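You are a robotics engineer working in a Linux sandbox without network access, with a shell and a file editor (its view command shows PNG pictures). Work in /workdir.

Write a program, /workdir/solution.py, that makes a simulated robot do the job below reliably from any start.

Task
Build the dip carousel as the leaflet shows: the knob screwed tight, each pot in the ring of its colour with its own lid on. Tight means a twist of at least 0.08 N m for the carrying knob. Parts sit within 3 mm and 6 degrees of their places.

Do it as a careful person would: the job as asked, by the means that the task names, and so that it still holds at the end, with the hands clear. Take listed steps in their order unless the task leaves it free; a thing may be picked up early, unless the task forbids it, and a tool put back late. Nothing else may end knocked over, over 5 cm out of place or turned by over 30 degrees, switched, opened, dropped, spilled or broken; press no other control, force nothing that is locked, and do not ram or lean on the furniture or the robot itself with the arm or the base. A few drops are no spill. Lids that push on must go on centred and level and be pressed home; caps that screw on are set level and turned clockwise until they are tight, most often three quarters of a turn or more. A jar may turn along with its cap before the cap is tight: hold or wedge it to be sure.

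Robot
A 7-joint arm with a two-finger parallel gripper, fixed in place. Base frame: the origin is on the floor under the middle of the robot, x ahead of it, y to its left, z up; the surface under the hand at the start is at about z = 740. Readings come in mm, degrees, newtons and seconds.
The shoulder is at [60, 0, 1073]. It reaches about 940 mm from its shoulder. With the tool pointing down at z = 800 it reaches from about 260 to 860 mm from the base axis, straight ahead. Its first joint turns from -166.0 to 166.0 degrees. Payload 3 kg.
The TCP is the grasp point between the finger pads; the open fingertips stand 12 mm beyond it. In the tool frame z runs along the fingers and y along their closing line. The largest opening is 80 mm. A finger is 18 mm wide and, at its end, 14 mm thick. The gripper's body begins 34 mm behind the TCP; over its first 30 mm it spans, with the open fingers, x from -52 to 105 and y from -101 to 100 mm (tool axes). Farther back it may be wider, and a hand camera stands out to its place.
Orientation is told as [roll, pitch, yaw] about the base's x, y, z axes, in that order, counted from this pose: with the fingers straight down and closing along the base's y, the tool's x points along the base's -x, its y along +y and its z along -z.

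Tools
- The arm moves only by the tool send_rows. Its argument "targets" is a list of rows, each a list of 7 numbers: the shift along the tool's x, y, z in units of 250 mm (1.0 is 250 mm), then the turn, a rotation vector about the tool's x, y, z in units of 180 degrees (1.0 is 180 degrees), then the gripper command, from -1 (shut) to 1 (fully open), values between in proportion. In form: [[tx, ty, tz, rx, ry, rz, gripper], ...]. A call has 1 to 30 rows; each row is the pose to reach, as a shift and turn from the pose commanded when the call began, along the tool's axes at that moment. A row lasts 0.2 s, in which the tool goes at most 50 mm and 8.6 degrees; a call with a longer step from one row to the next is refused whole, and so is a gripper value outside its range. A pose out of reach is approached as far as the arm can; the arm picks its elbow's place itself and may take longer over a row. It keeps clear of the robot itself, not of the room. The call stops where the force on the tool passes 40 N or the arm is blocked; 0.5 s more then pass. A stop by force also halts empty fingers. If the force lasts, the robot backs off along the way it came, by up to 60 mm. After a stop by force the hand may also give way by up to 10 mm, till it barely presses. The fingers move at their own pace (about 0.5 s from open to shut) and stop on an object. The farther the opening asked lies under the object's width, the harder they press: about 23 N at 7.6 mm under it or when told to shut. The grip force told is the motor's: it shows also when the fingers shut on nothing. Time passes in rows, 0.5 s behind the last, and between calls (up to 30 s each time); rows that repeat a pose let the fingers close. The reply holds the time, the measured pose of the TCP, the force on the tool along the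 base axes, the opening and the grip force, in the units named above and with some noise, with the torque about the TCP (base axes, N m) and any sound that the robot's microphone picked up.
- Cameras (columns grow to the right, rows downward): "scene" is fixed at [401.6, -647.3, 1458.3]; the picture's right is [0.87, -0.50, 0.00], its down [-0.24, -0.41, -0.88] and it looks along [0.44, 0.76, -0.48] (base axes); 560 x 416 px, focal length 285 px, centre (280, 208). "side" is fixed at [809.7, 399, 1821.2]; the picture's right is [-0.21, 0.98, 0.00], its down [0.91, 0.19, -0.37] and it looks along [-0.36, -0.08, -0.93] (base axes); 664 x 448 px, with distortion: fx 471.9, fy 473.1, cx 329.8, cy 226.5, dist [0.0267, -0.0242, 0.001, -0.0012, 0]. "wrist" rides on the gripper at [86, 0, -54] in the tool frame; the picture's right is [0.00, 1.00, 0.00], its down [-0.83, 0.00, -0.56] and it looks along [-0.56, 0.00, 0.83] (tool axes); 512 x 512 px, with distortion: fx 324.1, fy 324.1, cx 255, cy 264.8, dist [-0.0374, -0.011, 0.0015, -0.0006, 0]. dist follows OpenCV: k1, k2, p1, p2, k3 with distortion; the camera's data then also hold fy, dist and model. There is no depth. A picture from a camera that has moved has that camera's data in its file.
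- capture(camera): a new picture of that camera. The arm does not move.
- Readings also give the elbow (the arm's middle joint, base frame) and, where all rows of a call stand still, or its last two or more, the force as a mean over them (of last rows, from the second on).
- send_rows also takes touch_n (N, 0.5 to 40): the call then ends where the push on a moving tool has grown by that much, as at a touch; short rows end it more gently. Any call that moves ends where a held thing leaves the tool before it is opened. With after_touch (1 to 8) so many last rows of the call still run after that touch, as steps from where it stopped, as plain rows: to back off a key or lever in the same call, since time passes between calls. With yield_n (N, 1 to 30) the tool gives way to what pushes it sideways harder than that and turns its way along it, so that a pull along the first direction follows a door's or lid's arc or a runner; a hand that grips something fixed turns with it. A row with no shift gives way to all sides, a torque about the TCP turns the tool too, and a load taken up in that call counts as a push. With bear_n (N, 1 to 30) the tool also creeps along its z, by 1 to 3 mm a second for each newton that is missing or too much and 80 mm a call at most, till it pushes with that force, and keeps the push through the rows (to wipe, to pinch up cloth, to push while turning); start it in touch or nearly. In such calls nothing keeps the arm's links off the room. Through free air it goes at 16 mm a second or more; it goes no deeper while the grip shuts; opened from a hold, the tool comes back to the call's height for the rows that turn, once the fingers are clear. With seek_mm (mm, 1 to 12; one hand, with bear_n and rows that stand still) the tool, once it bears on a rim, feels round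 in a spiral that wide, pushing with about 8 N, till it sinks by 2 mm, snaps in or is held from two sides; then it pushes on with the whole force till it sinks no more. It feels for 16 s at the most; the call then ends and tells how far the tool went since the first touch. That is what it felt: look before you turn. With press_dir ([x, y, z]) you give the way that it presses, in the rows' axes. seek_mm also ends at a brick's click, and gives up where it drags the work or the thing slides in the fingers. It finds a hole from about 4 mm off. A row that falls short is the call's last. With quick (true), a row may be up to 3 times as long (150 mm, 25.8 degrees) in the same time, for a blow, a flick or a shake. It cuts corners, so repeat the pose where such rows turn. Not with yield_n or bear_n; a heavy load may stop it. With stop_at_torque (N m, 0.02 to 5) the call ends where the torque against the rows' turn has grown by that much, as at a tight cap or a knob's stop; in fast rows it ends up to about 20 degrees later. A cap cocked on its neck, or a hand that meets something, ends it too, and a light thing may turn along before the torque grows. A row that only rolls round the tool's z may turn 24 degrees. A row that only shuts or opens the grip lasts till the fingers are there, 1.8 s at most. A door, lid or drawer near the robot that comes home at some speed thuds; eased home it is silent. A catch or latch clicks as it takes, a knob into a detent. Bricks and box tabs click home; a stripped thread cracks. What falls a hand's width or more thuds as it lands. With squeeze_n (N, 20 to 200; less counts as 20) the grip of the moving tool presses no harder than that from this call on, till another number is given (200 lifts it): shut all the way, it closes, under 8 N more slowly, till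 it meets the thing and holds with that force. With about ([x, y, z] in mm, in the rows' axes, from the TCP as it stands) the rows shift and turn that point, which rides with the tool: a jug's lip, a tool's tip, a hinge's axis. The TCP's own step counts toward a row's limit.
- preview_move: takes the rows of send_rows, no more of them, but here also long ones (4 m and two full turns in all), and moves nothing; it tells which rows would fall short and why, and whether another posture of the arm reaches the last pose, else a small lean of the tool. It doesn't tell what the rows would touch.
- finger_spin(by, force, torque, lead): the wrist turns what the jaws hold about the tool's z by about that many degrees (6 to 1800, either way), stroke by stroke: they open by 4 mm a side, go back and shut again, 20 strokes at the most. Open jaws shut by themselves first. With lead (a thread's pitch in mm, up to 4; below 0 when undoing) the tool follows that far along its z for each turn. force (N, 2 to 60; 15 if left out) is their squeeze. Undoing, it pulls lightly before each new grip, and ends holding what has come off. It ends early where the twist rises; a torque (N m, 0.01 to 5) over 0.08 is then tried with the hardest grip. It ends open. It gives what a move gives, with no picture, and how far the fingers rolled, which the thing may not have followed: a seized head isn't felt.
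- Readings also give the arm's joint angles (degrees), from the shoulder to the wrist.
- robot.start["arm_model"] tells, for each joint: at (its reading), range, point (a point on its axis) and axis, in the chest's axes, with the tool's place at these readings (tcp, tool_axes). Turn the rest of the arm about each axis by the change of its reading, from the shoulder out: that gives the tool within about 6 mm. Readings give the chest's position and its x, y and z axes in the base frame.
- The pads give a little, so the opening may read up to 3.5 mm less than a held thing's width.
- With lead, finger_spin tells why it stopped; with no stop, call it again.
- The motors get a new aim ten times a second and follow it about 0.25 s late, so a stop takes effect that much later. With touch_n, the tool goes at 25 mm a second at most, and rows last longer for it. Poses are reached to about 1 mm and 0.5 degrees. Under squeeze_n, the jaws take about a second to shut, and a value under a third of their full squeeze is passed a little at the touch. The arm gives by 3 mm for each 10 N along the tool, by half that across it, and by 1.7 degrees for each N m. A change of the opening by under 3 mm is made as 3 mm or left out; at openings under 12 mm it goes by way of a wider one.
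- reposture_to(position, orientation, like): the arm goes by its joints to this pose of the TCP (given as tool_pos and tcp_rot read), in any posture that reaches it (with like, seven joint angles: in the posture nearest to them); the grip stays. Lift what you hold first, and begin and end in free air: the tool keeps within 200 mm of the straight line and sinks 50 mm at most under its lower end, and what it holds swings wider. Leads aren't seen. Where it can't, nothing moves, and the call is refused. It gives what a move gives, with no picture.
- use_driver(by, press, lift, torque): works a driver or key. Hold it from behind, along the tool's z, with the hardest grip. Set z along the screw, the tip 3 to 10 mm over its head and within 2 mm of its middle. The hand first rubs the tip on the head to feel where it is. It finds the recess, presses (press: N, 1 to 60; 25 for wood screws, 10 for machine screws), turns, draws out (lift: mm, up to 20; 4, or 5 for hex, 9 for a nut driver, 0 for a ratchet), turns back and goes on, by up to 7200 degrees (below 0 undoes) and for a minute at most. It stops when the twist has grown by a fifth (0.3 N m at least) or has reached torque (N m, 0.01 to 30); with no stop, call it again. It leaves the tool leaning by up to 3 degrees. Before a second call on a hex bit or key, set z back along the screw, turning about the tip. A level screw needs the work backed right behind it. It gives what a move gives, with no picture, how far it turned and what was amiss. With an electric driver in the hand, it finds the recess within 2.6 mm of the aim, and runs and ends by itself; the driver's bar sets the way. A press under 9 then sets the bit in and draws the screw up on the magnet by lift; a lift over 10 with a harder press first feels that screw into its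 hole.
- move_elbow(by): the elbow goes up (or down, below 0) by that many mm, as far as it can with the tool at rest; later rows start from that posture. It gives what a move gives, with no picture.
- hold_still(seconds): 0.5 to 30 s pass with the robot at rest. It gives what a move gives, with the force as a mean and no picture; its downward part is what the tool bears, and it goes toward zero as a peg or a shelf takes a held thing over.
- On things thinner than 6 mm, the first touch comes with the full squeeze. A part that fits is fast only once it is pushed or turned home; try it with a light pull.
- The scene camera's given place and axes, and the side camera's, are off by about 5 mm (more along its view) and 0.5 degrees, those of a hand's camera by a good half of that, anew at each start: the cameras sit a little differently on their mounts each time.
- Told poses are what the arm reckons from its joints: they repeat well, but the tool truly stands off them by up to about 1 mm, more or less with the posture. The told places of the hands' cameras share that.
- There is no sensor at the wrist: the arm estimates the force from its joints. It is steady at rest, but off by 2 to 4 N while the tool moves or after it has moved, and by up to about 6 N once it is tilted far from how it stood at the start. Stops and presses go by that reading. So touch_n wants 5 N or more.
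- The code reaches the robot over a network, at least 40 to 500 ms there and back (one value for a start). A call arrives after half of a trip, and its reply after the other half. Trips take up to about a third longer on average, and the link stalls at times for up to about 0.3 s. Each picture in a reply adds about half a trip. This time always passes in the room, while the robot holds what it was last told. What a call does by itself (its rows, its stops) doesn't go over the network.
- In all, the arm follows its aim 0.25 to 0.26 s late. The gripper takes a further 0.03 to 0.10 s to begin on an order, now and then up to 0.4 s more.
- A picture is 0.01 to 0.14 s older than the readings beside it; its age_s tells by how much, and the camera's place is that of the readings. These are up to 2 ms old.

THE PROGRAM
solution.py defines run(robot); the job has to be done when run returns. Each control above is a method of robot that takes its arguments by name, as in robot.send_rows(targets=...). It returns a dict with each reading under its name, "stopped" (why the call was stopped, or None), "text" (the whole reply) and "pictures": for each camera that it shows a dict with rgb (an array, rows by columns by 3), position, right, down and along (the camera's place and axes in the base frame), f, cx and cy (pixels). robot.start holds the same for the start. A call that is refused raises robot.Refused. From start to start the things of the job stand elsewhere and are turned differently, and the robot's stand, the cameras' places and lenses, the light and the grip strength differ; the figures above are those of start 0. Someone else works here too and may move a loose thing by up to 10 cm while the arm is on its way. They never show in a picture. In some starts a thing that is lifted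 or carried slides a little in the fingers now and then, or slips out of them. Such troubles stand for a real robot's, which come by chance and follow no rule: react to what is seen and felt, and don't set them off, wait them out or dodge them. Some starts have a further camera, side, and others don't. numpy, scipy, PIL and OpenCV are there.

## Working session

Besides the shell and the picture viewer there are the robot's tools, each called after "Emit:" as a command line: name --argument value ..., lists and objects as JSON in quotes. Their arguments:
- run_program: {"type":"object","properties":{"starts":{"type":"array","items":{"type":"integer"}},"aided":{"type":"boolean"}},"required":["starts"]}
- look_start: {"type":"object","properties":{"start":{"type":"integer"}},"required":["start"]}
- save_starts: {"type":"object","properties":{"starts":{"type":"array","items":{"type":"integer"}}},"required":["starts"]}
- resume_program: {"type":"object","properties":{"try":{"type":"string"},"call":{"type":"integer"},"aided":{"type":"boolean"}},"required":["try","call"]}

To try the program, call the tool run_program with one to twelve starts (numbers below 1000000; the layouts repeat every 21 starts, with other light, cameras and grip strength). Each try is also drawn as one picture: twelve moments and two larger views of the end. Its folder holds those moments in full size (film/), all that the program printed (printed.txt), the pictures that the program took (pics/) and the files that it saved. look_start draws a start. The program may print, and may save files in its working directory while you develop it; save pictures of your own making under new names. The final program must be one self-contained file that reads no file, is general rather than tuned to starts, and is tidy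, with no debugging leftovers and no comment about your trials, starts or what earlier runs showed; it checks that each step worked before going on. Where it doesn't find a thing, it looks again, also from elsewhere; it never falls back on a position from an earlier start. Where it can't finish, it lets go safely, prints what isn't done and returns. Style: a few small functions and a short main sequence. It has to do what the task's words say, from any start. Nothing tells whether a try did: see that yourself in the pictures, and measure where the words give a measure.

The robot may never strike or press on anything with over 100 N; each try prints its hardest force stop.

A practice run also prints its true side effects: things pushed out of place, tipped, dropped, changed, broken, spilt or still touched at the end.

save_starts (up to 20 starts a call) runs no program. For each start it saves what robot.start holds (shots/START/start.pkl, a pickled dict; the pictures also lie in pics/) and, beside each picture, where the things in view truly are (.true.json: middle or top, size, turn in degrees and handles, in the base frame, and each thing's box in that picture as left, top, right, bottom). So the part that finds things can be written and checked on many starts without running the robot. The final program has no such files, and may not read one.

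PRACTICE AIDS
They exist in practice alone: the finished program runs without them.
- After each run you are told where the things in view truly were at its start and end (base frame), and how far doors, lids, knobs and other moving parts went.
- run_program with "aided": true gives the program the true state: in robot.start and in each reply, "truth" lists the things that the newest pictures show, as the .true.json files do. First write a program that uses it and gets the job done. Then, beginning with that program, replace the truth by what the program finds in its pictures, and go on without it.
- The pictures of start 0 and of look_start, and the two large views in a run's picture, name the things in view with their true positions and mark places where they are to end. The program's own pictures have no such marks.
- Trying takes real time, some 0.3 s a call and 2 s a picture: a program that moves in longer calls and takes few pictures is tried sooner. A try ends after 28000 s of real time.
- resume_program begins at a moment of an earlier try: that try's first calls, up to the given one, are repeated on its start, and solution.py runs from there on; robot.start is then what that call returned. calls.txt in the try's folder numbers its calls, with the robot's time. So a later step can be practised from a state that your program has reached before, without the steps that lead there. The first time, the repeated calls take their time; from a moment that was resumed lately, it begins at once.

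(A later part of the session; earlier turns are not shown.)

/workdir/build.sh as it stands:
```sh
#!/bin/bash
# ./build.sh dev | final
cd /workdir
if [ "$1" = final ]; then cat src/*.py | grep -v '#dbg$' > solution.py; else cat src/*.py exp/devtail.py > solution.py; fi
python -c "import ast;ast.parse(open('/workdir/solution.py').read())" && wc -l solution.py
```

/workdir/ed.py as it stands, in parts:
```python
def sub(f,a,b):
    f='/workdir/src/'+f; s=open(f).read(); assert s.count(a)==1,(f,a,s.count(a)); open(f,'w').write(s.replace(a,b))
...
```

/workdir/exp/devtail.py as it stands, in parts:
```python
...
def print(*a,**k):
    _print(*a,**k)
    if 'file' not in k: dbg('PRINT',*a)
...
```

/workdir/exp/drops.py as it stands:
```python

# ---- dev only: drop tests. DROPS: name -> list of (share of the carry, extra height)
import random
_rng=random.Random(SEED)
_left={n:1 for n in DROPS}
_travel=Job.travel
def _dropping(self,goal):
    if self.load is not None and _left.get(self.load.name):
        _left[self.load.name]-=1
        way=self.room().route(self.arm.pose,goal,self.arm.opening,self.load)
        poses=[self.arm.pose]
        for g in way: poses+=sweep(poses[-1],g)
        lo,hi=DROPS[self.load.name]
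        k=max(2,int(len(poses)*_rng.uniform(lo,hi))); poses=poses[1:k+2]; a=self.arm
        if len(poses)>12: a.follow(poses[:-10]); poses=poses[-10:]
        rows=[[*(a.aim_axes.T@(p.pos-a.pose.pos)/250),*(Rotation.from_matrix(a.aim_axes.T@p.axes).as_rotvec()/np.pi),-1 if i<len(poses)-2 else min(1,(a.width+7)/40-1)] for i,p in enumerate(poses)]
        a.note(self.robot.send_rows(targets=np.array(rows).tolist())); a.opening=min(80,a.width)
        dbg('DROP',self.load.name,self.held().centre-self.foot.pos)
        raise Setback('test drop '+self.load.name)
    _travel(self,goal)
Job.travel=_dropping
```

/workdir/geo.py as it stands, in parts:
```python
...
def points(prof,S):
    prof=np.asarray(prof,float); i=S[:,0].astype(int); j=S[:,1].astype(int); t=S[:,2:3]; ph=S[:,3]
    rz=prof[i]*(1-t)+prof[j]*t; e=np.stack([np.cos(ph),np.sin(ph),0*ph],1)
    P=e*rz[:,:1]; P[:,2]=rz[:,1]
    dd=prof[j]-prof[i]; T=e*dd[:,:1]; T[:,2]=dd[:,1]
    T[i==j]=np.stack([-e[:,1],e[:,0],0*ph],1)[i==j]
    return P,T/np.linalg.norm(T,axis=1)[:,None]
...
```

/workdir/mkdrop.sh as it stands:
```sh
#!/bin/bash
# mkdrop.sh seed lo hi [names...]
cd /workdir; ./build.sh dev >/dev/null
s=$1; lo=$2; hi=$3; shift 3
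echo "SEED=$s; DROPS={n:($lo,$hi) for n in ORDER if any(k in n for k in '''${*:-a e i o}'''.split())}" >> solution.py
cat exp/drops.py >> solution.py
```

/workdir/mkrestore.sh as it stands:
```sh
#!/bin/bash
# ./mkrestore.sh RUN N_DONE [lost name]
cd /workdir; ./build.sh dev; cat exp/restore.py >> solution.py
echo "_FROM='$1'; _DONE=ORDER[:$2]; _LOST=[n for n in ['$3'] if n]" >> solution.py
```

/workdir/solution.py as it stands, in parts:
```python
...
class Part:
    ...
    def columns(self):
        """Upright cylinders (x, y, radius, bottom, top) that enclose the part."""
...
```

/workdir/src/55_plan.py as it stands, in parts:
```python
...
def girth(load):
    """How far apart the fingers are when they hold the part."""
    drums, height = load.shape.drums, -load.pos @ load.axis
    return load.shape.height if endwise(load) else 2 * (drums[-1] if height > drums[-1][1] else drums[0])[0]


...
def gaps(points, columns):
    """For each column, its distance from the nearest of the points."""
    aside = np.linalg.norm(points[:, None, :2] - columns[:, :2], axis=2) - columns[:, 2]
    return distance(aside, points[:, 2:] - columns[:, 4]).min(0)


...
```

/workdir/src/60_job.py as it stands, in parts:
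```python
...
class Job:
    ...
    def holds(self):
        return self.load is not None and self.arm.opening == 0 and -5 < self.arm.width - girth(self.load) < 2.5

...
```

```bash
cd /workdir; cat t41.py; cat exp/restore.py; sed -n '99,101p' runs/036_start279/calls.txt | cut -c1-150; sed -n '356,358p' runs/036_start283/calls.txt | cut -c1-150
```

```text
# cache first-survey sessions, small
from t39 import *
import os
os.makedirs('cache',exist_ok=True)
for run in sorted(os.listdir('runs')):
    if run<'020' or not os.path.exists(f'runs/{run}/shots.pkl') or os.path.exists(f'cache/{run}.pkl'): continue
    import re
    L=open(f'runs/{run}/log.txt').read().split('\n')
    try: n=int(re.search(r' p(\d+) ',[l for l in L if ' survey ' in l][0])[1])
    except IndexError: continue
    S=pickle.load(open(f'runs/{run}/shots.pkl','rb'))[:n]
    os.makedirs(f'cache/{run}',exist_ok=True); pickle.dump(S,open(f'cache/{run}/shots.pkl','wb'))
    open(f'cache/{run}/log.txt','w').write('\n'.join([l for l in L if ' calib ' in l or ' survey ' in l][:3]))
    print(run,n,end='; ')

# ---- dev only: go on from a later moment with the first survey of an earlier try
import re as _re, types as _types
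def get_bearings(job):
    d=f'/workdir/cache/{_FROM}'
    l=[l for l in open(d+'/log.txt') if ' calib ' in l][-1]; a=[np.array(x.split(),float) for x in _re.findall(r'\[([^\]]*)\]',l)]
    S=pickle.load(open(d+'/shots.pkl','rb')); cam=job.camera
    cam.mount[:]=np.r_[a[1],np.radians(a[2])]; cam.place=a[3]; cam.axes=Rotation.from_rotvec(a[4],degrees=True).as_matrix()
    for s in S: s['rgb']=cv2.imdecode(s['rgb'],1)
    V=[View(s,_types.SimpleNamespace(pos=s['p'],axes=s['R'],width=s['width']),cam) for s in S][-23:]
    job.foot=Part('foot',a[0]); cam.white=np.median(colours_at(V[:4],job.foot.pos+circle(50,26)),0)
    for part in scan(job,V,STANCES):
        if not any(part.overlaps(o) for o in job.loose.values()): job.loose.setdefault(part.name,part)
    job.first_views=V; job.first_parts=job.known(); job.clutter=Clutter(V,job.first_parts,job.foot)
    for n in _DONE:
        job.loose.pop(n)
        if n in STACK: job.seated[n]=job.seat(n)
    if 'knob' in _DONE: job.seated['knob'].pos[2]=TIGHT_KNOB; job.tight=True
    for n in _LOST: job.lost[n]=job.loose.pop(n).centre
    job.arm.opening=job.arm.width
    if any(n not in STACK for n in _DONE):
        look_at_carousel(job)
        for n in _DONE:
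            if n not in STACK: job.seated[n]=job.seat(n)
99 218.4 s send_rows
100 219.8 s send_rows
101 222.6 s send_rows
356 1054.2 s send_rows
357 1055.8 s send_rows
358 1057.3 s send_rows
```

```bash
cd /workdir; timeout 500 python t41.py 2>&1 | tail -n 2; ./mkrestore.sh 036_start279 2 spacer; sed -i "s/job.lost\[n\]=job.loose.pop(n).centre/job.loose.pop(n); job.lost[n]=job.arm.pos.copy()/" solution.py
```

```text
020_start63 23; 020_start64 23; 020_start65 23; 020_start66 23; 020_start67 23; 020_start68 23; 020_start70 23; 021_start64 23; 021_start65 23; 021_start66 23; 021_start67 23; 021_start69 23; 021_start71 23; 021_start72 23; 021_start73 23; 021_start74 23; 021_start75 23; 022_start65 23; 022_start75 23; 022_start76 23; 022_start77 23; 022_start78 23; 022_start79 23; 022_start80 23; 022_start81 23; 022_start82 23; 022_start83 23; 024_start79 23; 024_start83 23; 024_start84 23; 025_start79 23; 025_start83 23; 025_start84 23; 026_start100 24; 026_start103 24; 026_start84 24; 026_start86 24; 026_start89 24; 026_start91 24; 026_start94 24; 026_start99 24; 027_start85 24; 027_start87 24; 027_start92 24; 029_start210 24; 030_start216 24; 030_start217 24; 030_start218 24; 030_start219 24; 030_start220 24; 030_start221 24; 030_start222 24; 030_start223 24; 031_start224 24; 031_start225 24; 031_start226 24; 031_start227 24; 031_start228 24; 031_start229 24; 031_start230 24; 031_start231 24; 032_start232 24; 032_start242 24; 032_start245 24; 032_start250 24; 033_start250 20; 034_start251 24; 034_start252 24; 034_start253 24; 034_start254 24; 034_start255 24; 034_start256 24; 034_start257 24; 034_start258 24; 034_start259 24; 034_start260 24; 034_start261 24; 034_start262 24; 035_start263 24; 035_start264 24; 035_start265 24; 035_start266 24; 035_start267 24; 035_start268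 24; 035_start269 24; 035_start270 24; 035_start271 24; 035_start272 24; 035_start273 24; 035_start274 24; 036_start275 24; 036_start279 24; 036_start283 24; 036_start286 24; 036_start290 24; 036_start292 24; 1822 solution.py
```

Emit:
resume_program --try "036_start279" --call 100 --aided true

```text
start 279: the program ran to its end; ended at 1212 s after 352 calls; force stops 0; side effects: none; picture: runs/037_start279/film.png
truly, at the start (base frame, mm): bearing ring middle [327.0, 663.0, 747.0], turned 128.0 degrees; carousel turntable middle [219.0, 786.0, 753.0], turned -47.0 degrees; spacer tube middle [288.0, 448.0, 765.0], turned 55.0 degrees; garnish dish middle [158.0, 575.0, 747.0], turned -47.0 degrees; red dip pot middle [800.0, 435.0, 762.0], turned 107.0 degrees; red pot lid middle [736.0, 501.0, 755.0], turned -34.0 degrees; yellow dip pot middle [624.0, 485.0, 762.0], turned 102.0 degrees; yellow pot lid middle [389.0, 361.0, 755.0], turned -36.0 degrees; green dip pot middle [296.0, 597.0, 762.0], turned -48.0 degrees; green pot lid middle [485.0, 366.0, 755.0], turned 40.0 degrees; blue dip pot middle [694.0, 297.0, 762.0], turned 63.0 degrees; blue pot lid middle [503.0, 226.0, 755.0], turned -140.0 degrees; purple dip pot middle [570.0, 169.0, 762.0], turned 93.0 degrees; purple pot lid middle [667.0, 223.0, 755.0], turned -135.0 degrees; carrying knob middle [395.0, 722.0, 756.0], turned 159.0 degrees; marble carousel foot middle [467.0, 523.0, 806.0], turned -45.0 degrees
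truly, at the end (base frame, mm): bearing ring middle [467.0, 523.0, 773.0], turned 128.0 degrees; carousel turntable middle [467.0, 524.0, 793.0], turned -49.0 degrees; spacer tube middle [467.0, 523.0, 831.0], turned -72.0 degrees; garnish dish middle [467.0, 523.0, 863.0], turned -77.0 degrees; red dip pot middle [415.0, 478.0, 812.0], turned 106.0 degrees; red pot lid middle [414.0, 479.0, 842.0], turned -84.0 degrees; yellow dip pot middle [494.0, 459.0, 812.0], turned 101.0 degrees; yellow pot lid middle [493.0, 459.0, 842.0], turned -157.0 degrees; green dip pot middle [536.0, 530.0, 812.0], turned -119.0 degrees; green pot lid middle [536.0, 530.0, 842.0], turned -9.0 degrees; blue dip pot middle [482.0, 592.0, 812.0], turned 103.0 degrees; blue pot lid middle [482.0, 592.0, 842.0], turned -110.0 degrees; purple dip pot middle [406.0, 558.0, 812.0], turned 153.0 degrees; purple pot lid middle [407.0, 558.0, 842.0], turned -84.0 degrees; carrying knob middle [467.0, 523.0, 881.0], turned -53.0 degrees; marble carousel foot middle [467.0, 523.0, 806.0], turned -45.0 degrees
The carousel is built.
```

```bash
cd /workdir; grep -v unw runs/037_start279/log.txt | sed -n '3,24p' | cut -c1-170; ./mkrestore.sh 036_start283 7 "green pot"; sed -i "s/job.lost\[n\]=job.loose.pop(n).centre/job.loose.pop(n); job.lost[n]=job.arm.pos.copy()/" solution.py
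```

```text
#45 p20 t304 survey dish:0.67*492 yellow lid:0.77*405 yellow pot:0.66*362 green lid:0.66*310 green pot:0.60*308 blue lid:0.69*288 red pot:0.66*270 purple lid:0.64*254 pur
#57 p24 t346    found spacer [366.53 473.47 754.69] lean 84.15 sup 0.63 ev 68.65 False T[366, 473, 752] y-82 t90
#57 p24 t346    found spacer [366.53 473.46 754.68] lean 95.84 sup 0.63 ev 68.61 False T[366, 473, 752] y-82 t90
#57 p24 t346    found spacer [366.53 473.47 754.70] lean 95.88 sup 0.63 ev 68.56 False T[366, 473, 752] y-82 t90
#57 p24 t346    found spacer [366.53 473.47 754.69] lean 95.87 sup 0.63 ev 68.56 False T[366, 473, 752] y-82 t90
#57 p24 t346 costs spacer inf True
#57 p24 t346 pick spacer yaw-az 131.44 tilt 10 r 555.30
#59 p25 t371 confirm spacer 0.46 [-0.69 -0.82 0.00] [-0.16 -0.35 2.69]
#62 p25 t377 grip 24.80 [0.11 -0.27 -0.41] q [55.70 34.00 0.70 126.00 -30.70 15.40 -102.10] [15.11 -105.76]
#62 p25 t377 PRINT tucked 22.05
#68 p25 t392 parked [287.71 447.92 752.90] 90.00 4.05 [0.54 -0.11 3.07]
#70 p25 t395 costs spacer 23.24 False
#70 p25 t395 pick spacer yaw-az 135.92 tilt 45 r 493.06
#73 p26 t404 confirm spacer 0.50 [-0.46 -0.49 0.00] [0.24 0.44 0.90]
#76 p26 t409 grip 25.20 [-0.39 -0.18 0.40] q [85.40 30.30 -15.30 134.20 -112.60 30.10 -17.20] [36.85 -26.37]
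#80 p27 t419    load spacer still 0.58 moved 0.58 [-0.24 0.13 0.06] 0.37 TRUE [-0.21 -0.34 0.60] 180
#83 p27 t428 down spacer [0 0] yaw-az 38.11 tilt -45.00 above end 0.08 [-0.50 0.70 1.70] q [6.70 46.10 50.30 115.00 62.60 0.80 -115.50] [26.81 -105.37] T[467, 524, 831] y
#94 p29 t453 rings -138.24 [0.80 0.77 0.74 0.76 0.76]
#94 p29 t453 inspect spacer 0.62 [-0.28 0.59 0.13] 0.41 T[467, 524, 831] y-72 t180
#94 p29 t453 costs dish 0.10 False
#94 p29 t453 pick dish yaw-az 49.71 tilt 0 r 582.92
#96 p30 t461 confirm dish 0.66 [-0.42 -0.05 0.00] [-0.06 -0.49 0.00]
1822 solution.py
```

Emit:
resume_program --try "036_start283" --call 358 --aided true

```text
start 283: the program ran to its end; ended at 1651 s after 230 calls; force stops 0; side effects: none; picture: runs/038_start283/film.png
truly, at the start (base frame, mm): bearing ring middle [447.0, 449.0, 747.0], turned -76.0 degrees; carousel turntable middle [648.0, 538.0, 753.0], turned -89.0 degrees; spacer tube middle [451.0, 692.0, 765.0], turned -32.0 degrees; garnish dish middle [453.0, 535.0, 747.0], turned 118.0 degrees; red dip pot middle [858.0, -63.0, 762.0], turned 11.0 degrees; red pot lid middle [445.0, 188.0, 755.0], turned -157.0 degrees; yellow dip pot middle [691.0, 44.0, 762.0], turned -56.0 degrees; yellow pot lid middle [432.0, 329.0, 755.0], turned 146.0 degrees; green dip pot middle [563.0, -55.0, 762.0], turned 58.0 degrees; green pot lid middle [580.0, 139.0, 755.0], turned 172.0 degrees; blue dip pot middle [447.0, 4.0, 762.0], turned 46.0 degrees; blue pot lid middle [462.0, 98.0, 755.0], turned -87.0 degrees; purple dip pot middle [746.0, 166.0, 762.0], turned -2.0 degrees; purple pot lid middle [606.0, 57.0, 755.0], turned -95.0 degrees; carrying knob middle [525.0, 376.0, 756.0],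 turned -126.0 degrees; wheel knob middle [585.0, -170.0, 751.0], turned -90.0 degrees
truly, at the end (base frame, mm): bearing ring middle [650.0, 291.0, 773.0], turned -97.0 degrees; carousel turntable middle [650.0, 290.0, 793.0], turned -99.0 degrees; spacer tube middle [650.0, 290.0, 831.0], turned -109.0 degrees; garnish dish middle [650.0, 290.0, 863.0], turned 83.0 degrees; red dip pot middle [580.0, 302.0, 812.0], turned -35.0 degrees; red pot lid middle [581.0, 302.0, 842.0], turned -87.0 degrees; yellow dip pot middle [618.0, 228.0, 812.0], turned -36.0 degrees; yellow pot lid middle [618.0, 229.0, 842.0], turned 157.0 degrees; green dip pot middle [700.0, 240.0, 812.0], turned -93.0 degrees; green pot lid middle [701.0, 239.0, 842.0], turned 102.0 degrees; blue dip pot middle [712.0, 321.0, 812.0], turned 76.0 degrees; blue pot lid middle [712.0, 322.0, 842.0], turned -87.0 degrees; purple dip pot middle [639.0, 360.0, 812.0], turned -42.0 degrees; purple pot lid middle [639.0, 360.0, 842.0], turned -77.0 degrees; carrying knob middle [650.0, 290.0, 881.0], turned -45.0 degrees; marble carousel foot middle [650.0, 290.0, 806.0], turned -90.0 degrees
The carousel is built.
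```

```bash
cd /workdir; grep -v unw runs/038_start283/log.txt | sed -n '4,28p' | cut -c1-170; ./mkdrop.sh 23 0.05 0.95 spacer knob bearing blue
```

```text
#50 p22 t1164 survey yellow lid:0.71*376 purple pot:0.57*279 green lid:0.61*261 blue pot:0.63*242 purple lid:0.61*229 red lid:0.68*201 blue lid:0.64*196 missing {'green p
#62 p26 t1202    found green pot [647.53 161.33 763.65] lean 89.63 sup 0.53 ev 155.53 False T[649, 160, 764] y124 t90
#62 p26 t1202    found green pot [647.53 161.33 763.65] lean 89.63 sup 0.53 ev 155.29 False T[649, 160, 764] y124 t90
#62 p26 t1202    found green pot [647.52 161.32 763.65] lean 89.64 sup 0.53 ev 155.24 False T[649, 160, 764] y124 t90
#62 p26 t1202    found green pot [647.52 161.32 763.66] lean 89.65 sup 0.53 ev 154.98 False T[649, 160, 764] y124 t90
#62 p26 t1202 costs green pot inf True
#62 p26 t1202 pick green pot yaw-az -70.46 tilt 35 r 613.01
#65 p27 t1235 confirm green pot 0.41 [0.40 -0.63 0.00] [-1.07 0.70 0.00]
#68 p27 t1241 grip 43.60 [0.08 -0.24 0.12] q [21.80 47.30 -18.20 94.60 48.10 68.30 32.60] [61.98 39.47]
#68 p27 t1241 PRINT tucked 9.34
#74 p27 t1269 parked [487.91 455.28 764.00] 90.00 0 [-0.04 -0.25 -0.44]
#76 p27 t1273 costs green pot 27.34 False
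#76 p27 t1273 pick green pot yaw-az 122.45 tilt 55 r 619.39
#78 p28 t1279 confirm green pot 0.44 [-0.14 0.47 0.00] [-1.23 -0.24 0.00]
#81 p28 t1285 grip 47.90 [-0.32 -0.16 -0.50] q [72.10 43.90 -17.10 111.50 -84.70 39.40 -33.20] [48.80 -36.57]
#85 p29 t1297    load green pot still 0.34 moved 0.49 [-2.66 0.02 1.40] 0.10 TRUE [0.55 -0.38 -0.24] 1
#87 p29 t1302 down green pot [0 0] yaw-az 109.49 tilt -35.10 above end 0.61 [-0.20 0.80 2.50] q [3.50 53.30 13.20 76.60 22.00 69.70 -128.30] [72.66 -132.49] T[701, 240, 8
#94 p31 t1316 rings 171.13 [0.70 0.67 0.69 0.77 0.78]
#94 p31 t1316 inspect green pot 0.64 [0.80 -0.74 0.89] 0.42 T[701, 240, 812] y-93 t0
#94 p31 t1316 costs blue pot 11.77 False
#94 p31 t1316 pick blue pot yaw-az 29.40 tilt 5 r 385.94
#96 p32 t1326 confirm blue pot 0.69 [0.31 0.08 0.00] [-0.77 0.12 0.00]
#99 p32 t1332 grip 47.90 [0.27 0.38 -0.10] q [33.10 17.90 -26.10 153.40 21.60 16.10 -43.40] [15.15 -21.05]
#103 p33 t1344    load blue pot still 0.57 moved 0.59 [-0.30 0.11 -0.00] 0.51 TRUE [0.72 -0.57 -0.64] 0
#103 p33 t1344    foot [1.50 0.54 0.00] 0.46 3.17 0.01
```

Emit:
run_program --starts '[276,280,284,288,293,297]' --aided true

```text
start 276: the program ran to its end; ended at 2961 s after 1313 calls; force stops 1, the hardest at 40 N; side effects: dc knob on the floor; picture: runs/039_start276/film.png
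truly, at the start (base frame, mm): bearing ring middle [437.0, 440.0, 747.0], turned -70.0 degrees; carousel turntable middle [652.0, 546.0, 753.0], turned -47.0 degrees; spacer tube middle [457.0, 736.0, 765.0], turned -105.0 degrees; garnish dish middle [410.0, 562.0, 747.0], turned 59.0 degrees; red dip pot middle [713.0, -31.0, 762.0], turned 23.0 degrees; red pot lid middle [605.0, -104.0, 755.0], turned 130.0 degrees; yellow dip pot middle [839.0, -48.0, 762.0], turned -69.0 degrees; yellow pot lid middle [485.0, 271.0, 755.0], turned -36.0 degrees; green dip pot middle [727.0, 162.0, 762.0], turned -112.0 degrees; green pot lid middle [507.0, 164.0, 755.0], turned -123.0 degrees; blue dip pot middle [627.0, 142.0, 762.0], turned -177.0 degrees; blue pot lid middle [439.0, 63.0, 755.0], turned 44.0 degrees; purple dip pot middle [759.0, 73.0, 762.0], turned 57.0 degrees; purple pot lid middle [614.0, 18.0, 755.0], turned 17.0 degrees; carrying knob middle [495.0, 354.0, 756.0], turned -38.0 degrees
truly, at the end (base frame, mm): bearing ring middle [650.0, 290.0, 773.0], turned -129.0 degrees; carousel turntable middle [649.0, 290.0, 793.0], turned -38.0 degrees; spacer tube middle [650.0, 291.0, 831.0], turned 123.0 degrees; garnish dish middle [650.0, 291.0, 863.0], turned 28.0 degrees; red dip pot middle [713.0, -31.0, 762.0], turned 23.0 degrees; red pot lid middle [605.0, -104.0, 755.0], turned 130.0 degrees; yellow dip pot middle [839.0, -48.0, 762.0], turned -69.0 degrees; yellow pot lid middle [485.0, 271.0, 755.0], turned -36.0 degrees; green dip pot middle [727.0, 162.0, 762.0], turned -112.0 degrees; green pot lid middle [507.0, 164.0, 755.0], turned -123.0 degrees; blue dip pot middle [627.0, 142.0, 762.0], turned -177.0 degrees; blue pot lid middle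 [439.0, 63.0, 755.0], turned 44.0 degrees; purple dip pot middle [759.0, 73.0, 762.0], turned 57.0 degrees; purple pot lid middle [614.0, 18.0, 755.0], turned 17.0 degrees; carrying knob middle [-1132.0, 58.0, 19.0], turned 120.0 degrees; marble carousel foot middle [650.0, 290.0, 806.0], turned -90.0 degrees
test drop bearing
the arm did not get to its pose (stopped in row 2: the force on the tool passed its limit at 40 N (the readings are from after the stop); the commanded pose is now the measured one)
the arm did not get to its pose (out of reach)
the arm did not get to its pose (out of reach)
test drop spacer
the arm did not get to its pose (stopped in row 4: the held thing left the tool; the commanded pose is now the measured one)
test drop knob
the knob was not found
the knob was not found
the knob was not found
the knob was not found
the knob was not found
the knob was not found
the knob was not found
the knob was not found
the knob was not found
the knob was not found
the knob was not found
the knob was not found
the knob was not found
the knob was not found
the knob was not found
Not done: knob, red pot, yellow pot, green pot, blue pot, purple pot, red lid, yellow lid, green lid, blue lid, purple lid.

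start 280: the program ran to its end; ended at 2992 s after 1228 calls; force stops 0; side effects: none; picture: runs/039_start280/film.png
truly, at the start (base frame, mm): bearing ring middle [488.0, 394.0, 747.0], turned 146.0 degrees; carousel turntable middle [628.0, 605.0, 753.0], turned -49.0 degrees; spacer tube middle [423.0, 297.0, 765.0], turned 60.0 degrees; garnish dish middle [423.0, 766.0, 747.0], turned -94.0 degrees; red dip pot middle [755.0, 183.0, 762.0], turned -17.0 degrees; red pot lid middle [736.0, 79.0, 755.0], turned 167.0 degrees; yellow dip pot middle [744.0, -24.0, 762.0], turned 128.0 degrees; yellow pot lid middle [515.0, 302.0, 755.0], turned -87.0 degrees; green dip pot middle [891.0, 116.0, 762.0], turned 81.0 degrees; green pot lid middle [463.0, 200.0, 755.0], turned -149.0 degrees; blue dip pot middle [614.0, 208.0, 762.0], turned 149.0 degrees; blue pot lid middle [616.0, 98.0, 755.0], turned -150.0 degrees; purple dip pot middle [607.0, -44.0, 762.0], turned -84.0 degrees; purple pot lid middle [470.0, 89.0, 755.0], turned -1.0 degrees; carrying knob middle [442.0, 594.0, 756.0], turned -22.0 degrees; marble carousel foot middle [650.0, 340.0, 806.0], turned -90.0 degrees
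truly, at the end (base frame, mm): bearing ring middle [650.0, 340.0, 773.0], turned -90.0 degrees; carousel turntable middle [650.0, 340.0, 793.0], turned -39.0 degrees; spacer tube middle [650.0, 340.0, 831.0], turned -77.0 degrees; garnish dish middle [650.0, 340.0, 863.0], turned -103.0 degrees; red dip pot middle [755.0, 183.0, 762.0], turned -17.0 degrees; red pot lid middle [736.0, 79.0, 755.0], turned 167.0 degrees; yellow dip pot middle [744.0, -24.0, 762.0], turned 128.0 degrees; yellow pot lid middle [515.0, 302.0, 755.0], turned -87.0 degrees; green dip pot middle [891.0, 116.0, 762.0], turned 81.0 degrees; green pot lid middle [463.0, 200.0, 755.0], turned -149.0 degrees; blue dip pot middle [614.0, 208.0, 762.0], turned 149.0 degrees; blue pot lid middle [616.0, 98.0, 755.0], turned -150.0 degrees; purple dip pot middle [607.0, -44.0, 762.0], turned -84.0 degrees; purple pot lid middle [470.0, 89.0, 755.0], turned -1.0 degrees; carrying knob middle [617.0, 337.0, 810.0], turned 16.0 degrees; marble carousel foot middle [650.0, 340.0, 806.0], turned -90.0 degrees
test drop bearing
test drop spacer
test drop knob
the knob was not found
the knob was not found
the knob was not found
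the knob was not found
the knob was not found
the knob is not where it was
the knob was not found
the knob was not found
the knob was not found
the knob was not found
the knob was not found
the knob was not found
the knob was not found
the knob was not found
the knob was not found
the knob was not found
the knob was not found
Not done: knob, red pot, yellow pot, green pot, blue pot, purple pot, red lid, yellow lid, green lid, blue lid, purple lid.

start 284: the program ran to its end; ended at 2057 s after 866 calls; force stops 0; side effects: none; picture: runs/039_start284/film.png
truly, at the start (base frame, mm): bearing ring middle [467.0, 420.0, 747.0], turned -175.0 degrees; carousel turntable middle [654.0, 538.0, 753.0], turned -51.0 degrees; spacer tube middle [433.0, 527.0, 765.0], turned 150.0 degrees; garnish dish middle [461.0, 626.0, 747.0], turned -94.0 degrees; red dip pot middle [811.0, -75.0, 762.0], turned 46.0 degrees; red pot lid middle [710.0, -43.0, 755.0], turned -164.0 degrees; yellow dip pot middle [765.0, 58.0, 762.0], turned 171.0 degrees; yellow pot lid middle [484.0, 299.0, 755.0], turned -72.0 degrees; green dip pot middle [732.0, 134.0, 762.0], turned 172.0 degrees; green pot lid middle [445.0, 200.0, 755.0], turned -66.0 degrees; blue dip pot middle [575.0, 132.0, 762.0], turned -115.0 degrees; blue pot lid middle [460.0, 18.0, 755.0], turned -50.0 degrees; purple dip pot middle [649.0, 128.0, 762.0], turned 87.0 degrees; purple pot lid middle [587.0, 19.0, 755.0], turned -26.0 degrees; carrying knob middle [460.0, 365.0, 759.0], turned -90.0 degrees; wheel knob middle [585.0, -170.0, 751.0], turned -90.0 degrees
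truly, at the end (base frame, mm): bearing ring middle [650.0, 290.0, 773.0], turned -63.0 degrees; carousel turntable middle [650.0, 290.0, 793.0], turned -38.0 degrees; spacer tube middle [650.0, 290.0, 831.0], turned 122.0 degrees; garnish dish middle [650.0, 290.0, 863.0], turned -125.0 degrees; red dip pot middle [607.0, 236.0, 812.0], turned -155.0 degrees; red pot lid middle [607.0, 237.0, 842.0], turned -43.0 degrees; yellow dip pot middle [689.0, 232.0, 812.0], turned 89.0 degrees; yellow pot lid middle [688.0, 232.0, 842.0], turned -122.0 degrees; green dip pot middle [718.0, 309.0, 812.0], turned 161.0 degrees; green pot lid middle [717.0, 308.0, 842.0], turned -86.0 degrees; blue dip pot middle [653.0, 360.0, 812.0], turned -100.0 degrees; blue pot lid middle [653.0, 360.0, 842.0], turned 5.0 degrees; purple dip pot middle [585.0, 314.0, 812.0], turned 156.0 degrees; purple pot lid middle [585.0, 314.0, 842.0], turned 95.0 degrees; carrying knob middle [650.0, 290.0, 881.0], turned -16.0 degrees; marble carousel foot middle [650.0, 290.0, 806.0], turned -90.0 degrees
test drop bearing
test drop spacer
the knob is not where it was
test drop knob
test drop blue pot
the arm did not get to its pose (stopped in row 3: the held thing left the tool; the commanded pose is now the measured one)
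test drop blue lid
the arm did not get to its pose (stopped in row 4: the held thing left the tool; the commanded pose is now the measured one)
The carousel is built.

start 288: the program ran to its end; ended at 1772 s after 742 calls; force stops 0; side effects: none; picture: runs/039_start288/film.png
truly, at the start (base frame, mm): bearing ring middle [559.0, 439.0, 747.0], turned -20.0 degrees; carousel turntable middle [592.0, 618.0, 753.0], turned 97.0 degrees; spacer tube middle [648.0, 434.0, 765.0], turned 39.0 degrees; garnish dish middle [417.0, 595.0, 747.0], turned -66.0 degrees; red dip pot middle [680.0, -69.0, 762.0], turned 178.0 degrees; red pot lid middle [440.0, 299.0, 755.0], turned -109.0 degrees; yellow dip pot middle [641.0, -176.0, 762.0], turned 163.0 degrees; yellow pot lid middle [425.0, 406.0, 755.0], turned 75.0 degrees; green dip pot middle [581.0, -98.0, 762.0], turned -107.0 degrees; green pot lid middle [465.0, 165.0, 755.0], turned -73.0 degrees; blue dip pot middle [573.0, 66.0, 762.0], turned -44.0 degrees; blue pot lid middle [681.0, 63.0, 755.0], turned 111.0 degrees; purple dip pot middle [779.0, -106.0, 762.0], turned -77.0 degrees; purple pot lid middle [457.0, -99.0, 755.0], turned 41.0 degrees; carrying knob middle [401.0, 496.0, 756.0], turned 19.0 degrees; marble carousel foot middle [600.0, 240.0, 806.0], turned -90.0 degrees
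truly, at the end (base frame, mm): bearing ring middle [600.0, 240.0, 773.0], turned 37.0 degrees; carousel turntable middle [600.0, 240.0, 793.0], turned 77.0 degrees; spacer tube middle [600.0, 240.0, 831.0], turned 29.0 degrees; garnish dish middle [600.0, 240.0, 863.0], turned -108.0 degrees; red dip pot middle [668.0, 224.0, 812.0], turned 158.0 degrees; red pot lid middle [668.0, 224.0, 842.0], turned -100.0 degrees; yellow dip pot middle [637.0, 300.0, 812.0], turned -137.0 degrees; yellow pot lid middle [637.0, 299.0, 842.0], turned 75.0 degrees; green dip pot middle [555.0, 292.0, 812.0], turned 23.0 degrees; green pot lid middle [554.0, 292.0, 842.0], turned 27.0 degrees; blue dip pot middle [536.0, 213.0, 812.0], turned -105.0 degrees; blue pot lid middle [537.0, 213.0, 842.0], turned -83.0 degrees; purple dip pot middle [605.0, 170.0, 812.0], turned -7.0 degrees; purple pot lid middle [605.0, 171.0, 842.0], turned -39.0 degrees; carrying knob middle [600.0, 240.0, 881.0], turned -144.0 degrees; marble carousel foot middle [600.0, 240.0, 806.0], turned -90.0 degrees
test drop bearing
test drop spacer
the jaws did not close on the dish
test drop knob
test drop blue pot
test drop blue lid
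The carousel is built.

start 293: the program ran to its end; ended at 1615 s after 667 calls; force stops 0; side effects: none; picture: runs/039_start293/film.png
truly, at the start (base frame, mm): bearing ring middle [443.0, 427.0, 747.0], turned -25.0 degrees; carousel turntable middle [607.0, 580.0, 753.0], turned 93.0 degrees; spacer tube middle [377.0, 468.0, 765.0], turned -94.0 degrees; garnish dish middle [414.0, 728.0, 747.0], turned 43.0 degrees; red dip pot middle [474.0, 2.0, 762.0], turned -115.0 degrees; red pot lid middle [559.0, -8.0, 755.0], turned 12.0 degrees; yellow dip pot middle [851.0, -19.0, 762.0], turned -173.0 degrees; yellow pot lid middle [446.0, 287.0, 755.0], turned 4.0 degrees; green dip pot middle [720.0, 170.0, 762.0], turned 93.0 degrees; green pot lid middle [472.0, 196.0, 755.0], turned 88.0 degrees; blue dip pot middle [555.0, 111.0, 762.0], turned -177.0 degrees; blue pot lid middle [486.0, 86.0, 755.0], turned -96.0 degrees; purple dip pot middle [647.0, 77.0, 762.0], turned -22.0 degrees; purple pot lid middle [405.0, 85.0, 755.0], turned -133.0 degrees; carrying knob middle [644.0, 419.0, 756.0], turned -110.0 degrees
truly, at the end (base frame, mm): bearing ring middle [600.0, 290.0, 773.0], turned -108.0 degrees; carousel turntable middle [600.0, 290.0, 793.0], turned 93.0 degrees; spacer tube middle [600.0, 290.0, 831.0], turned -67.0 degrees; garnish dish middle [600.0, 290.0, 863.0], turned 43.0 degrees; red dip pot middle [670.0, 294.0, 812.0], turned -174.0 degrees; red pot lid middle [670.0, 293.0, 842.0], turned 12.0 degrees; yellow dip pot middle [618.0, 357.0, 812.0], turned 17.0 degrees; yellow pot lid middle [618.0, 357.0, 842.0], turned 84.0 degrees; green dip pot middle [541.0, 328.0, 812.0], turned 113.0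 degrees; green pot lid middle [541.0, 328.0, 842.0], turned 138.0 degrees; blue dip pot middle [545.0, 246.0, 812.0], turned 120.0 degrees; blue pot lid middle [545.0, 246.0, 842.0], turned -3.0 degrees; purple dip pot middle [626.0, 225.0, 812.0], turned 18.0 degrees; purple pot lid middle [626.0, 225.0, 842.0], turned 136.0 degrees; carrying knob middle [600.0, 290.0, 881.0], turned -135.0 degrees; marble carousel foot middle [600.0, 290.0, 806.0], turned -91.0 degrees
test drop bearing
test drop spacer
test drop knob
test drop blue pot
test drop blue lid
The carousel is built.

start 297: the program ran to its end; ended at 2719 s after 1079 calls; force stops 0; side effects: none; picture: runs/039_start297/film.png
truly, at the start (base frame, mm): bearing ring middle [437.0, 440.0, 747.0], turned -70.0 degrees; carousel turntable middle [652.0, 546.0, 753.0], turned -47.0 degrees; spacer tube middle [457.0, 736.0, 765.0], turned -105.0 degrees; garnish dish middle [410.0, 562.0, 747.0], turned 59.0 degrees; red dip pot middle [713.0, -31.0, 762.0], turned 23.0 degrees; red pot lid middle [605.0, -104.0, 755.0], turned 130.0 degrees; yellow dip pot middle [839.0, -48.0, 762.0], turned -69.0 degrees; yellow pot lid middle [485.0, 271.0, 755.0], turned -36.0 degrees; green dip pot middle [727.0, 162.0, 762.0], turned -112.0 degrees; green pot lid middle [507.0, 164.0, 755.0], turned -123.0 degrees; blue dip pot middle [627.0, 142.0, 762.0], turned -177.0 degrees; blue pot lid middle [439.0, 63.0, 755.0], turned 44.0 degrees; purple dip pot middle [759.0, 73.0, 762.0], turned 57.0 degrees; purple pot lid middle [614.0, 18.0, 755.0], turned 17.0 degrees; carrying knob middle [495.0, 354.0, 756.0], turned -38.0 degrees; marble carousel foot middle [650.0, 290.0, 806.0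], turned -90.0 degrees
truly, at the end (base frame, mm): bearing ring middle [650.0, 290.0, 773.0], turned 118.0 degrees; carousel turntable middle [650.0, 291.0, 793.0], turned -26.0 degrees; spacer tube middle [650.0, 291.0, 831.0], turned -27.0 degrees; garnish dish middle [650.0, 290.0, 863.0], turned 31.0 degrees; red dip pot middle [713.0, -31.0, 762.0], turned 23.0 degrees; red pot lid middle [605.0, -104.0, 755.0], turned 130.0 degrees; yellow dip pot middle [839.0, -48.0, 762.0], turned -69.0 degrees; yellow pot lid middle [485.0, 271.0, 755.0], turned -36.0 degrees; green dip pot middle [727.0, 162.0, 762.0], turned -112.0 degrees; green pot lid middle [507.0, 164.0, 755.0], turned -123.0 degrees; blue dip pot middle [627.0, 142.0, 762.0], turned -177.0 degrees; blue pot lid middle [439.0, 63.0, 755.0], turned 44.0 degrees; purple dip pot middle [759.0, 73.0, 762.0], turned 57.0 degrees; purple pot lid middle [614.0, 18.0, 755.0], turned 17.0 degrees; carrying knob middle [586.0, 282.0, 811.0], turned 161.0 degrees; marble carousel foot middle [650.0, 290.0, 806.0], turned -90.0 degrees
test drop bearing
test drop spacer
the hand met something on its way to the spacer
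the jaws did not close on the spacer
the hand met something on its way to the spacer
the hand met something on its way to the spacer
the jaws did not close on the spacer
test drop knob
the knob can't be reached
the knob can't be reached
the knob can't be reached
the knob can't be reached
the knob can't be reached
the knob can't be reached
the knob can't be reached
the knob can't be reached
the knob can't be reached
Not done: knob, red pot, yellow pot, green pot, blue pot, purple pot, red lid, yellow lid, green lid, blue lid, purple lid.
```

```bash
cd /workdir; grep -v unw runs/039_start297/log.txt | awk '/DROP spacer/{f=1} f' | grep -v "survey\|rings\|inspect\|state" | awk '!/found/ || !s[$1]++' | head -n 52 | cut -c1-160
```

```text
#162 p58 t379 DROP spacer [-0.80 0.58 178.10]
#162 p58 t379 PRINT test drop spacer
#218 p82 t499    found spacer [695.16 322.27 807.70] lean 78.17 sup 0.59 ev 134.34 False T[695, 321, 807] y-107 t102
#218 p82 t499 costs spacer 187.55 False
#218 p82 t499 pick spacer yaw-az -52.66 tilt -15 r 711.78
#221 p83 t535 confirm spacer 0.63 [-1.23 0.29 0.00] [-1.07 1.56 0.70]
#223 p83 t539 PRINT the hand met something on its way to the spacer
#274 p107 t649    found spacer [695.28 322.51 807.45] lean 101.19 sup 0.55 ev 121.11 False T[695, 321, 807] y-107 t102
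#274 p107 t649 costs spacer inf True
#274 p107 t649 pick spacer yaw-az 37.10 tilt 0 r 712.45
#277 p108 t679 confirm spacer 0.65 [-0.20 -0.51 0.00] [0.08 1.00 0.45]
#280 p108 t684 grip 52.80 [0.52 0.20 -0.75] q [12.90 49.60 17.40 85.40 -17.90 47.70 -27.30] [46.30 -36.90]
#280 p108 t684 PRINT the jaws did not close on the spacer
#337 p132 t812    found spacer [695.61 321.92 807.26] lean 78.58 sup 0.56 ev 124.66 False T[696, 321, 807] y-107 t101
#337 p132 t812 costs spacer 204.22 False
#337 p132 t812 pick spacer yaw-az -52.84 tilt -15 r 712.02
#340 p133 t854 confirm spacer 0.65 [-0.65 0.38 0.00] [-1.03 1.30 0.26]
#342 p133 t857 PRINT the hand met something on its way to the spacer
#393 p157 t966    found spacer [695.56 321.89 807.30] lean 78.67 sup 0.56 ev 125.00 False T[696, 321, 807] y-107 t101
#393 p157 t966 costs spacer 204.92 False
#393 p157 t966 pick spacer yaw-az 127.85 tilt 30 r 719.28
#395 p158 t997 confirm spacer 0.71 [-0.50 0.21 0.00] [-0.94 1.11 0.30]
#397 p158 t1001 PRINT the hand met something on its way to the spacer
#448 p182 t1114    found spacer [695.49 322.04 807.33] lean 78.67 sup 0.55 ev 121.74 False T[696, 321, 807] y-107 t101
#448 p182 t1114 costs spacer 219.30 True
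#448 p182 t1114 pick spacer yaw-az 37.12 tilt 0 r 712.43
#451 p183 t1149 confirm spacer 0.64 [-0.10 -0.31 0.00] [-0.61 0.73 0.33]
#454 p183 t1155 grip 52.80 [-0.39 0.17 -0.13] q [18.00 48.50 10.90 85.80 -11.20 46.80 -31.10] [46.32 -37.16]
#454 p183 t1155 PRINT the jaws did not close on the spacer
#511 p207 t1282    found spacer [694.85 322.37 807.28] lean 101.60 sup 0.55 ev 122.17 False T[695, 321, 807] y-107 t102
#511 p207 t1282 costs spacer inf True
#511 p207 t1282 pick spacer yaw-az 127.89 tilt -5 r 720.18
#513 p208 t1311 confirm spacer 0.59 [-0.07 -0.65 0.00] [-0.22 0.72 0.28]
#516 p208 t1317 grip 25.10 [0.66 0.10 -0.04] q [21.00 51.10 5.60 79.10 -0.50 53.30 -128.80] [52.99 -131.60]
#521 p208 t1333 parked [543.77 493.66 752.90] 90.00 6.40 [0.36 -0.16 -0.52]
#523 p208 t1336 costs spacer 23.45 False
#523 p208 t1336 pick spacer yaw-az 133.64 tilt 45 r 682.15
#526 p209 t1346 confirm spacer 0.40 [-0.36 0.68 0.00] [-1.59 0.34 0.90]
#529 p209 t1352 grip 25.50 [0.09 0.25 -0.10] q [73.30 51.90 -28.10 101.40 -71.40 16.90 -53.30] [32.69 -56.52]
#533 p210 t1361    load spacer still 0.42 moved 0.66 [-0.50 0.22 0.82] 0.59 TRUE [-0.15 -0.08 0.68] 1
#535 p210 t1369 down spacer [0 0] yaw-az 74.14 tilt -44.51 above end 0.32 [0.00 1.30 0.00] q [-2.10 39.70 22.50 104.50 46.70 43.80 -121.00] [55.58 -120.17] T[65
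#542 p212 t1384 costs dish 0.06 False
#542 p212 t1384 pick dish yaw-az 41.83 tilt 0 r 662.51
#545 p213 t1394 confirm dish 0.60 [0.04 -0.22 0.00] [-0.58 0.68 0.00]
#548 p213 t1401 grip 63.10 [-0.42 -0.28 0.20] q [47.50 47.60 11.40 98.10 -14.80 35.70 -32.80] [34.91 -41.84]
#551 p214 t1407    load dish still 0.54 moved 0.54 [0.23 0.13 -0.51] -0.20 TRUE [0.81 -0.64 0.00] 0
#553 p214 t1413 down dish [0 0] yaw-az 43.73 tilt 0.10 above end -0.60 [0.00 -0.20 6.50] q [22.20 33.20 4.50 102.30 -3.50 44.60 -41.40] [46.32 -43.65] T[650, 29
#561 p216 t1432 costs knob 23.44 False
#561 p216 t1432 pick knob yaw-az 102.20 tilt 45 r 559.34
#563 p217 t1439 confirm knob 0.47 [-0.90 -0.11 0.00] [-0.60 0.43 0.00]
#566 p217 t1444 grip 31.20 [0.09 0.01 0.50] q [41.20 38.90 8.90 116.30 -73.70 53.10 -32.50] [48.88 -36.48]
#569 p217 t1452 DROP knob [-9.80 5.18 172.89]
```

```bash
cd /workdir; grep -v unw runs/039_start276/log.txt | awk '/DROP bearing/{f=1} f' | grep -v "survey\|rings\|inspect" | awk '!/found/ || !s[$1]++' | head -n 22 | cut -c1-190; echo; grep -h "DROP knob" -A3 runs/039_start2{76,80}/log.txt | cut -c1-170;  grep -v unw runs/039_start280/log.txt | grep "found knob\|not found\|confirm knob" | awk '!s[$1]++' | head -n 8 | cut -c1-160
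```

```text
#59 p25 t114 DROP bearing [-0.32 -0.10 159.70]
#59 p25 t114 PRINT test drop bearing
#59 p25 t114    state [649.00 291.00 907.10] 49.50 [23.70 29.40 2.90 102.50 -1.80 48.00 -42.60] T[628, 310, 773] y-89 t0
#116 p49 t227    found bearing [628.07 310.91 772.83] lean 0.85 sup 0.74 ev 212.44 False T[628, 310, 773] y-89 t0
#116 p49 t227 costs bearing 38.24 False
#116 p49 t227 pick bearing yaw-az -18.70 tilt 0 r 647.51
#119 p50 t262 confirm bearing 0.62 [-0.03 -0.31 0.00] [0.04 0.60 -0.17]
#120 p50 t264 STOP send_rows stopped in row 2: the force on the tool passed its limit at 40 N (the readings are from after the stop); the commanded pose is now the measured one [628.10 311.5
#120 p50 t264 PRINT the arm did not get to its pose (stopped in row 2: the force on the tool passed its limit at 40 N (the readings are from after the stop); the commanded pose is now the me
#120 p50 t264    state [628.10 311.50 837.70] 58.00 [41.30 36.00 -13.40 104.40 11.50 41.20 11.70] T[628, 310, 773] y-89 t0
#171 p74 t363    twin 0.40 [0.55]
#171 p74 t363    found bearing [628.08 311.03 772.75] lean 1.14 sup 0.77 ev 224.38 False T[628, 310, 773] y-89 t0
#171 p74 t363 costs bearing 39.31 False
#171 p74 t363 pick bearing yaw-az 161.30 tilt 0 r 647.52
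#173 p75 t381 confirm bearing 0.60 [-0.35 -0.13 0.00] [-0.26 0.90 -0.25]
#174 p75 t382 PRINT the arm did not get to its pose (out of reach)
#174 p75 t382    state [629.40 310.80 837.30] 58.00 [-5.00 42.50 37.20 103.50 -36.60 45.20 -138.70] T[628, 310, 773] y-89 t0
#175 p75 t388 PRINT the arm did not get to its pose (out of reach)
#175 p75 t388    state [685.30 203.10 942.00] 58.00 [-12.70 32.00 32.80 99.10 -7.30 55.50 -90.80] T[628, 310, 773] y-89 t0
#226 p99 t488    found bearing [628.07 310.94 773.06] lean 0.64 sup 0.76 ev 221.75 False T[628, 310, 773] y-89 t0
#226 p99 t488 costs bearing 38.32 False
#226 p99 t488 pick bearing yaw-az 121.30 tilt 45 r 647.55

#459 p171 t1102 DROP knob [-209.60 152.30 77.12]
#459 p171 t1102 PRINT test drop knob
#459 p171 t1102    state [439.10 443.10 819.60] 37.10 [74.40 30.30 -24.20 123.10 -114.10 18.80 -28.70] T[203, 423, 21] y-161 t53
#460 p171 t1104 SOUND heard: thud, thud, thud, thud
--
#266 p92 t654 DROP knob [-9.27 16.77 172.88]
#266 p92 t654 PRINT test drop knob
#266 p92 t654    state [640.20 357.60 922.40] 38.00 [-24.00 60.10 63.00 91.30 -13.90 58.70 -90.30] T[617, 337, 810] y16 t118
#270 p92 t662 unwind [-25.80 56.00 66.50 90.10 -11.20 63.20 -88.80] [469.10 251.10 1100.80]
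#260 p92 t640 confirm knob 0.48 [-0.20 0.29 0.00] [-0.58 0.33 0.00]
#325 p116 t782 PRINT the knob was not found
#382 p140 t929 PRINT the knob was not found
#433 p164 t1057 PRINT the knob was not found
#484 p188 t1184 PRINT the knob was not found
#536 p212 t1311 PRINT the knob was not found
#593 p236 t1451    found knob [611.91 332.05 799.40] lean 8.08 sup 0.46 ev 34.02 False T[617, 337, 810] y16 t118
#595 p237 t1472 confirm knob 0.23 [-0.59 0.05 0.00] [-5.68 -4.90 -10.60]
```

```bash
cd /workdir; python - <<'E'
import glob,re,numpy as np
for d in sorted(glob.glob('runs/0[23]*')):
    try: L=open(d+'/log.txt').read().split('\n')
    except: continue
    cal=[l for l in L if ' calib ' in l]
    if not cal: continue
    foot=np.array(re.findall(r'\[([^\]]*)\]',cal[-1])[0].split(),float)
    for i,l in enumerate(L):
        if 'STOP' in l and 'held thing left' in l and not any('DROP' in x for x in L[i-2:i+3]):
            pos=np.array(re.findall(r'\[([^\]]*)\]',l)[-1].split(),float)
            pk=[x for x in L[:i] if ' pick ' in x][-1]; gr=[x for x in L[:i] if ' grip ' in x][-1]
            t=lambda x:int(re.search(r' t(\d+)',x)[1]); n=lambda x:int(x.split()[0][1:])
            print(d[5:],re.search(r'pick (.*) yaw',pk)[1],'calls',n(l)-n(gr),'dt',t(l)-t(gr),'z',pos[2].round(),'to foot',np.linalg.norm((pos-foot)[:2]).round(),re.search(r'row \d+',l)[0])
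E
grep -v unw runs/039_start297/log.txt | grep "found knob" | head -n 2 | cut -c1-160
```

```text
020_start65 spacer calls 1 dt 1 z 842.0 to foot 244.0 row 3
020_start68 turntable calls 1 dt 1 z 826.0 to foot 254.0 row 3
021_start65 bearing calls 1 dt 2 z 814.0 to foot 242.0 row 4
026_start89 red pot calls 1 dt 1 z 840.0 to foot 278.0 row 4
026_start89 blue pot calls 2 dt 5 z 840.0 to foot 225.0 row 8
026_start89 purple pot calls 1 dt 2 z 840.0 to foot 356.0 row 3
026_start89 blue lid calls 2 dt 5 z 843.0 to foot 162.0 row 9
026_start89 purple lid calls 2 dt 5 z 903.0 to foot 114.0 row 12
030_start216 red pot calls 1 dt 1 z 840.0 to foot 344.0 row 4
030_start216 red lid calls 2 dt 5 z 875.0 to foot 102.0 row 17
030_start217 spacer calls 1 dt 1 z 842.0 to foot 231.0 row 3
030_start221 red pot calls 2 dt 4 z 840.0 to foot 330.0 row 6
030_start221 red pot calls 1 dt 1 z 825.0 to foot 419.0 row 3
034_start252 green pot calls 2 dt 3 z 885.0 to foot 113.0 row 4
034_start252 green lid calls 1 dt 1 z 828.0 to foot 275.0 row 3
035_start266 dish calls 2 dt 3 z 814.0 to foot 360.0 row 5
035_start267 yellow pot calls 1 dt 1 z 840.0 to foot 418.0 row 3
035_start268 turntable calls 1 dt 2 z 826.0 to foot 296.0 row 4
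035_start269 yellow pot calls 2 dt 4 z 840.0 to foot 318.0 row 10
036_start275 dish calls 1 dt 2 z 871.0 to foot 82.0 row 4
039_start276 knob calls 1 dt 1 z 818.0 to foot 177.0 row 4
039_start284 red lid calls 1 dt 1 z 828.0 to foot 338.0 row 3
039_start284 purple lid calls 1 dt 2 z 828.0 to foot 278.0 row 4
#628 p241 t1578    found knob [585.97 282.94 808.74] lean 110.12 sup 0.43 ev 46.57 False T[586, 282, 811] y161 t123
#628 p241 t1578    found knob [585.93 282.83 808.66] lean 108.52 sup 0.42 ev 43.89 False T[586, 282, 811] y161 t123
```

```bash
cd /workdir; python - <<'E'
from ed import *
sub('55_plan.py','''    """For each column, its distance from the nearest of the points."""
    aside = np.linalg.norm(points[:, None, :2] - columns[:, :2], axis=2) - columns[:, 2]
''','''    """For each column, its distance from the nearest of the points. None counts as thin enough to pass between them."""
    aside = np.linalg.norm(points[:, None, :2] - columns[:, :2], axis=2) - np.maximum(columns[:, 2], 10)
''')
sub('60_job.py','self.arm.width - girth(self.load) < 2.5','self.arm.width - girth(self.load) < 3.5')
E
./build.sh final; awk 'length>120' solution.py | wc -l; cat t29.py | head -30; python sh2.py 039_start297:238,239,240,241 039_start280:113,114,115,116
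```

```text
1739 solution.py
0
# offline planning for all layouts with true parts and boxes for the leaflet
import glob,json,sys
from dev import *
class Box:
    def __init__(s,L): s.L=L
    def clearance(s,p):
        d=np.full(p.shape[:-1],500.)
        for t in s.L:
            q=np.abs((p-t['centre'])@turn('z',t['yaw']))-np.array(t['size'])/2
            d=np.minimum(d,np.linalg.norm(np.maximum(q,0),axis=-1)+np.minimum(q.max(-1),0))
        return d
for s in map(int,sys.argv[1:]):
    T={}
    for f in glob.glob(f'shots/{s}/**/*.true.json',recursive=True)+glob.glob(f'shots/{s+21}/**/*.true.json',recursive=True):
        j=json.load(open(f)); j=j if isinstance(j,list) else j.get('things',j)
        for t in j: T[NAMES.get(t['name'],t['name'])]=t
    P={n:tpart(n,T[n]) for n in ORDER if n in T}; out=[]
    for n,p in list(P.items()):
        room=Room(Box([t for k,t in T.items() if 'leaflet' in k]),columns_of([q for k,q in P.items() if k!=n]),[])
        c,g=best_grasp(room,p,lambda l:0); P.pop(n)
        if c>12: out.append(f"{n} r{radius_of(p.pos):.0f} c{c:.0f}"+(f" y{wrap(g.yaw-azimuth(g.pos)):.0f} t{g.tilt}" if g else ''))
    print(s,out)
```

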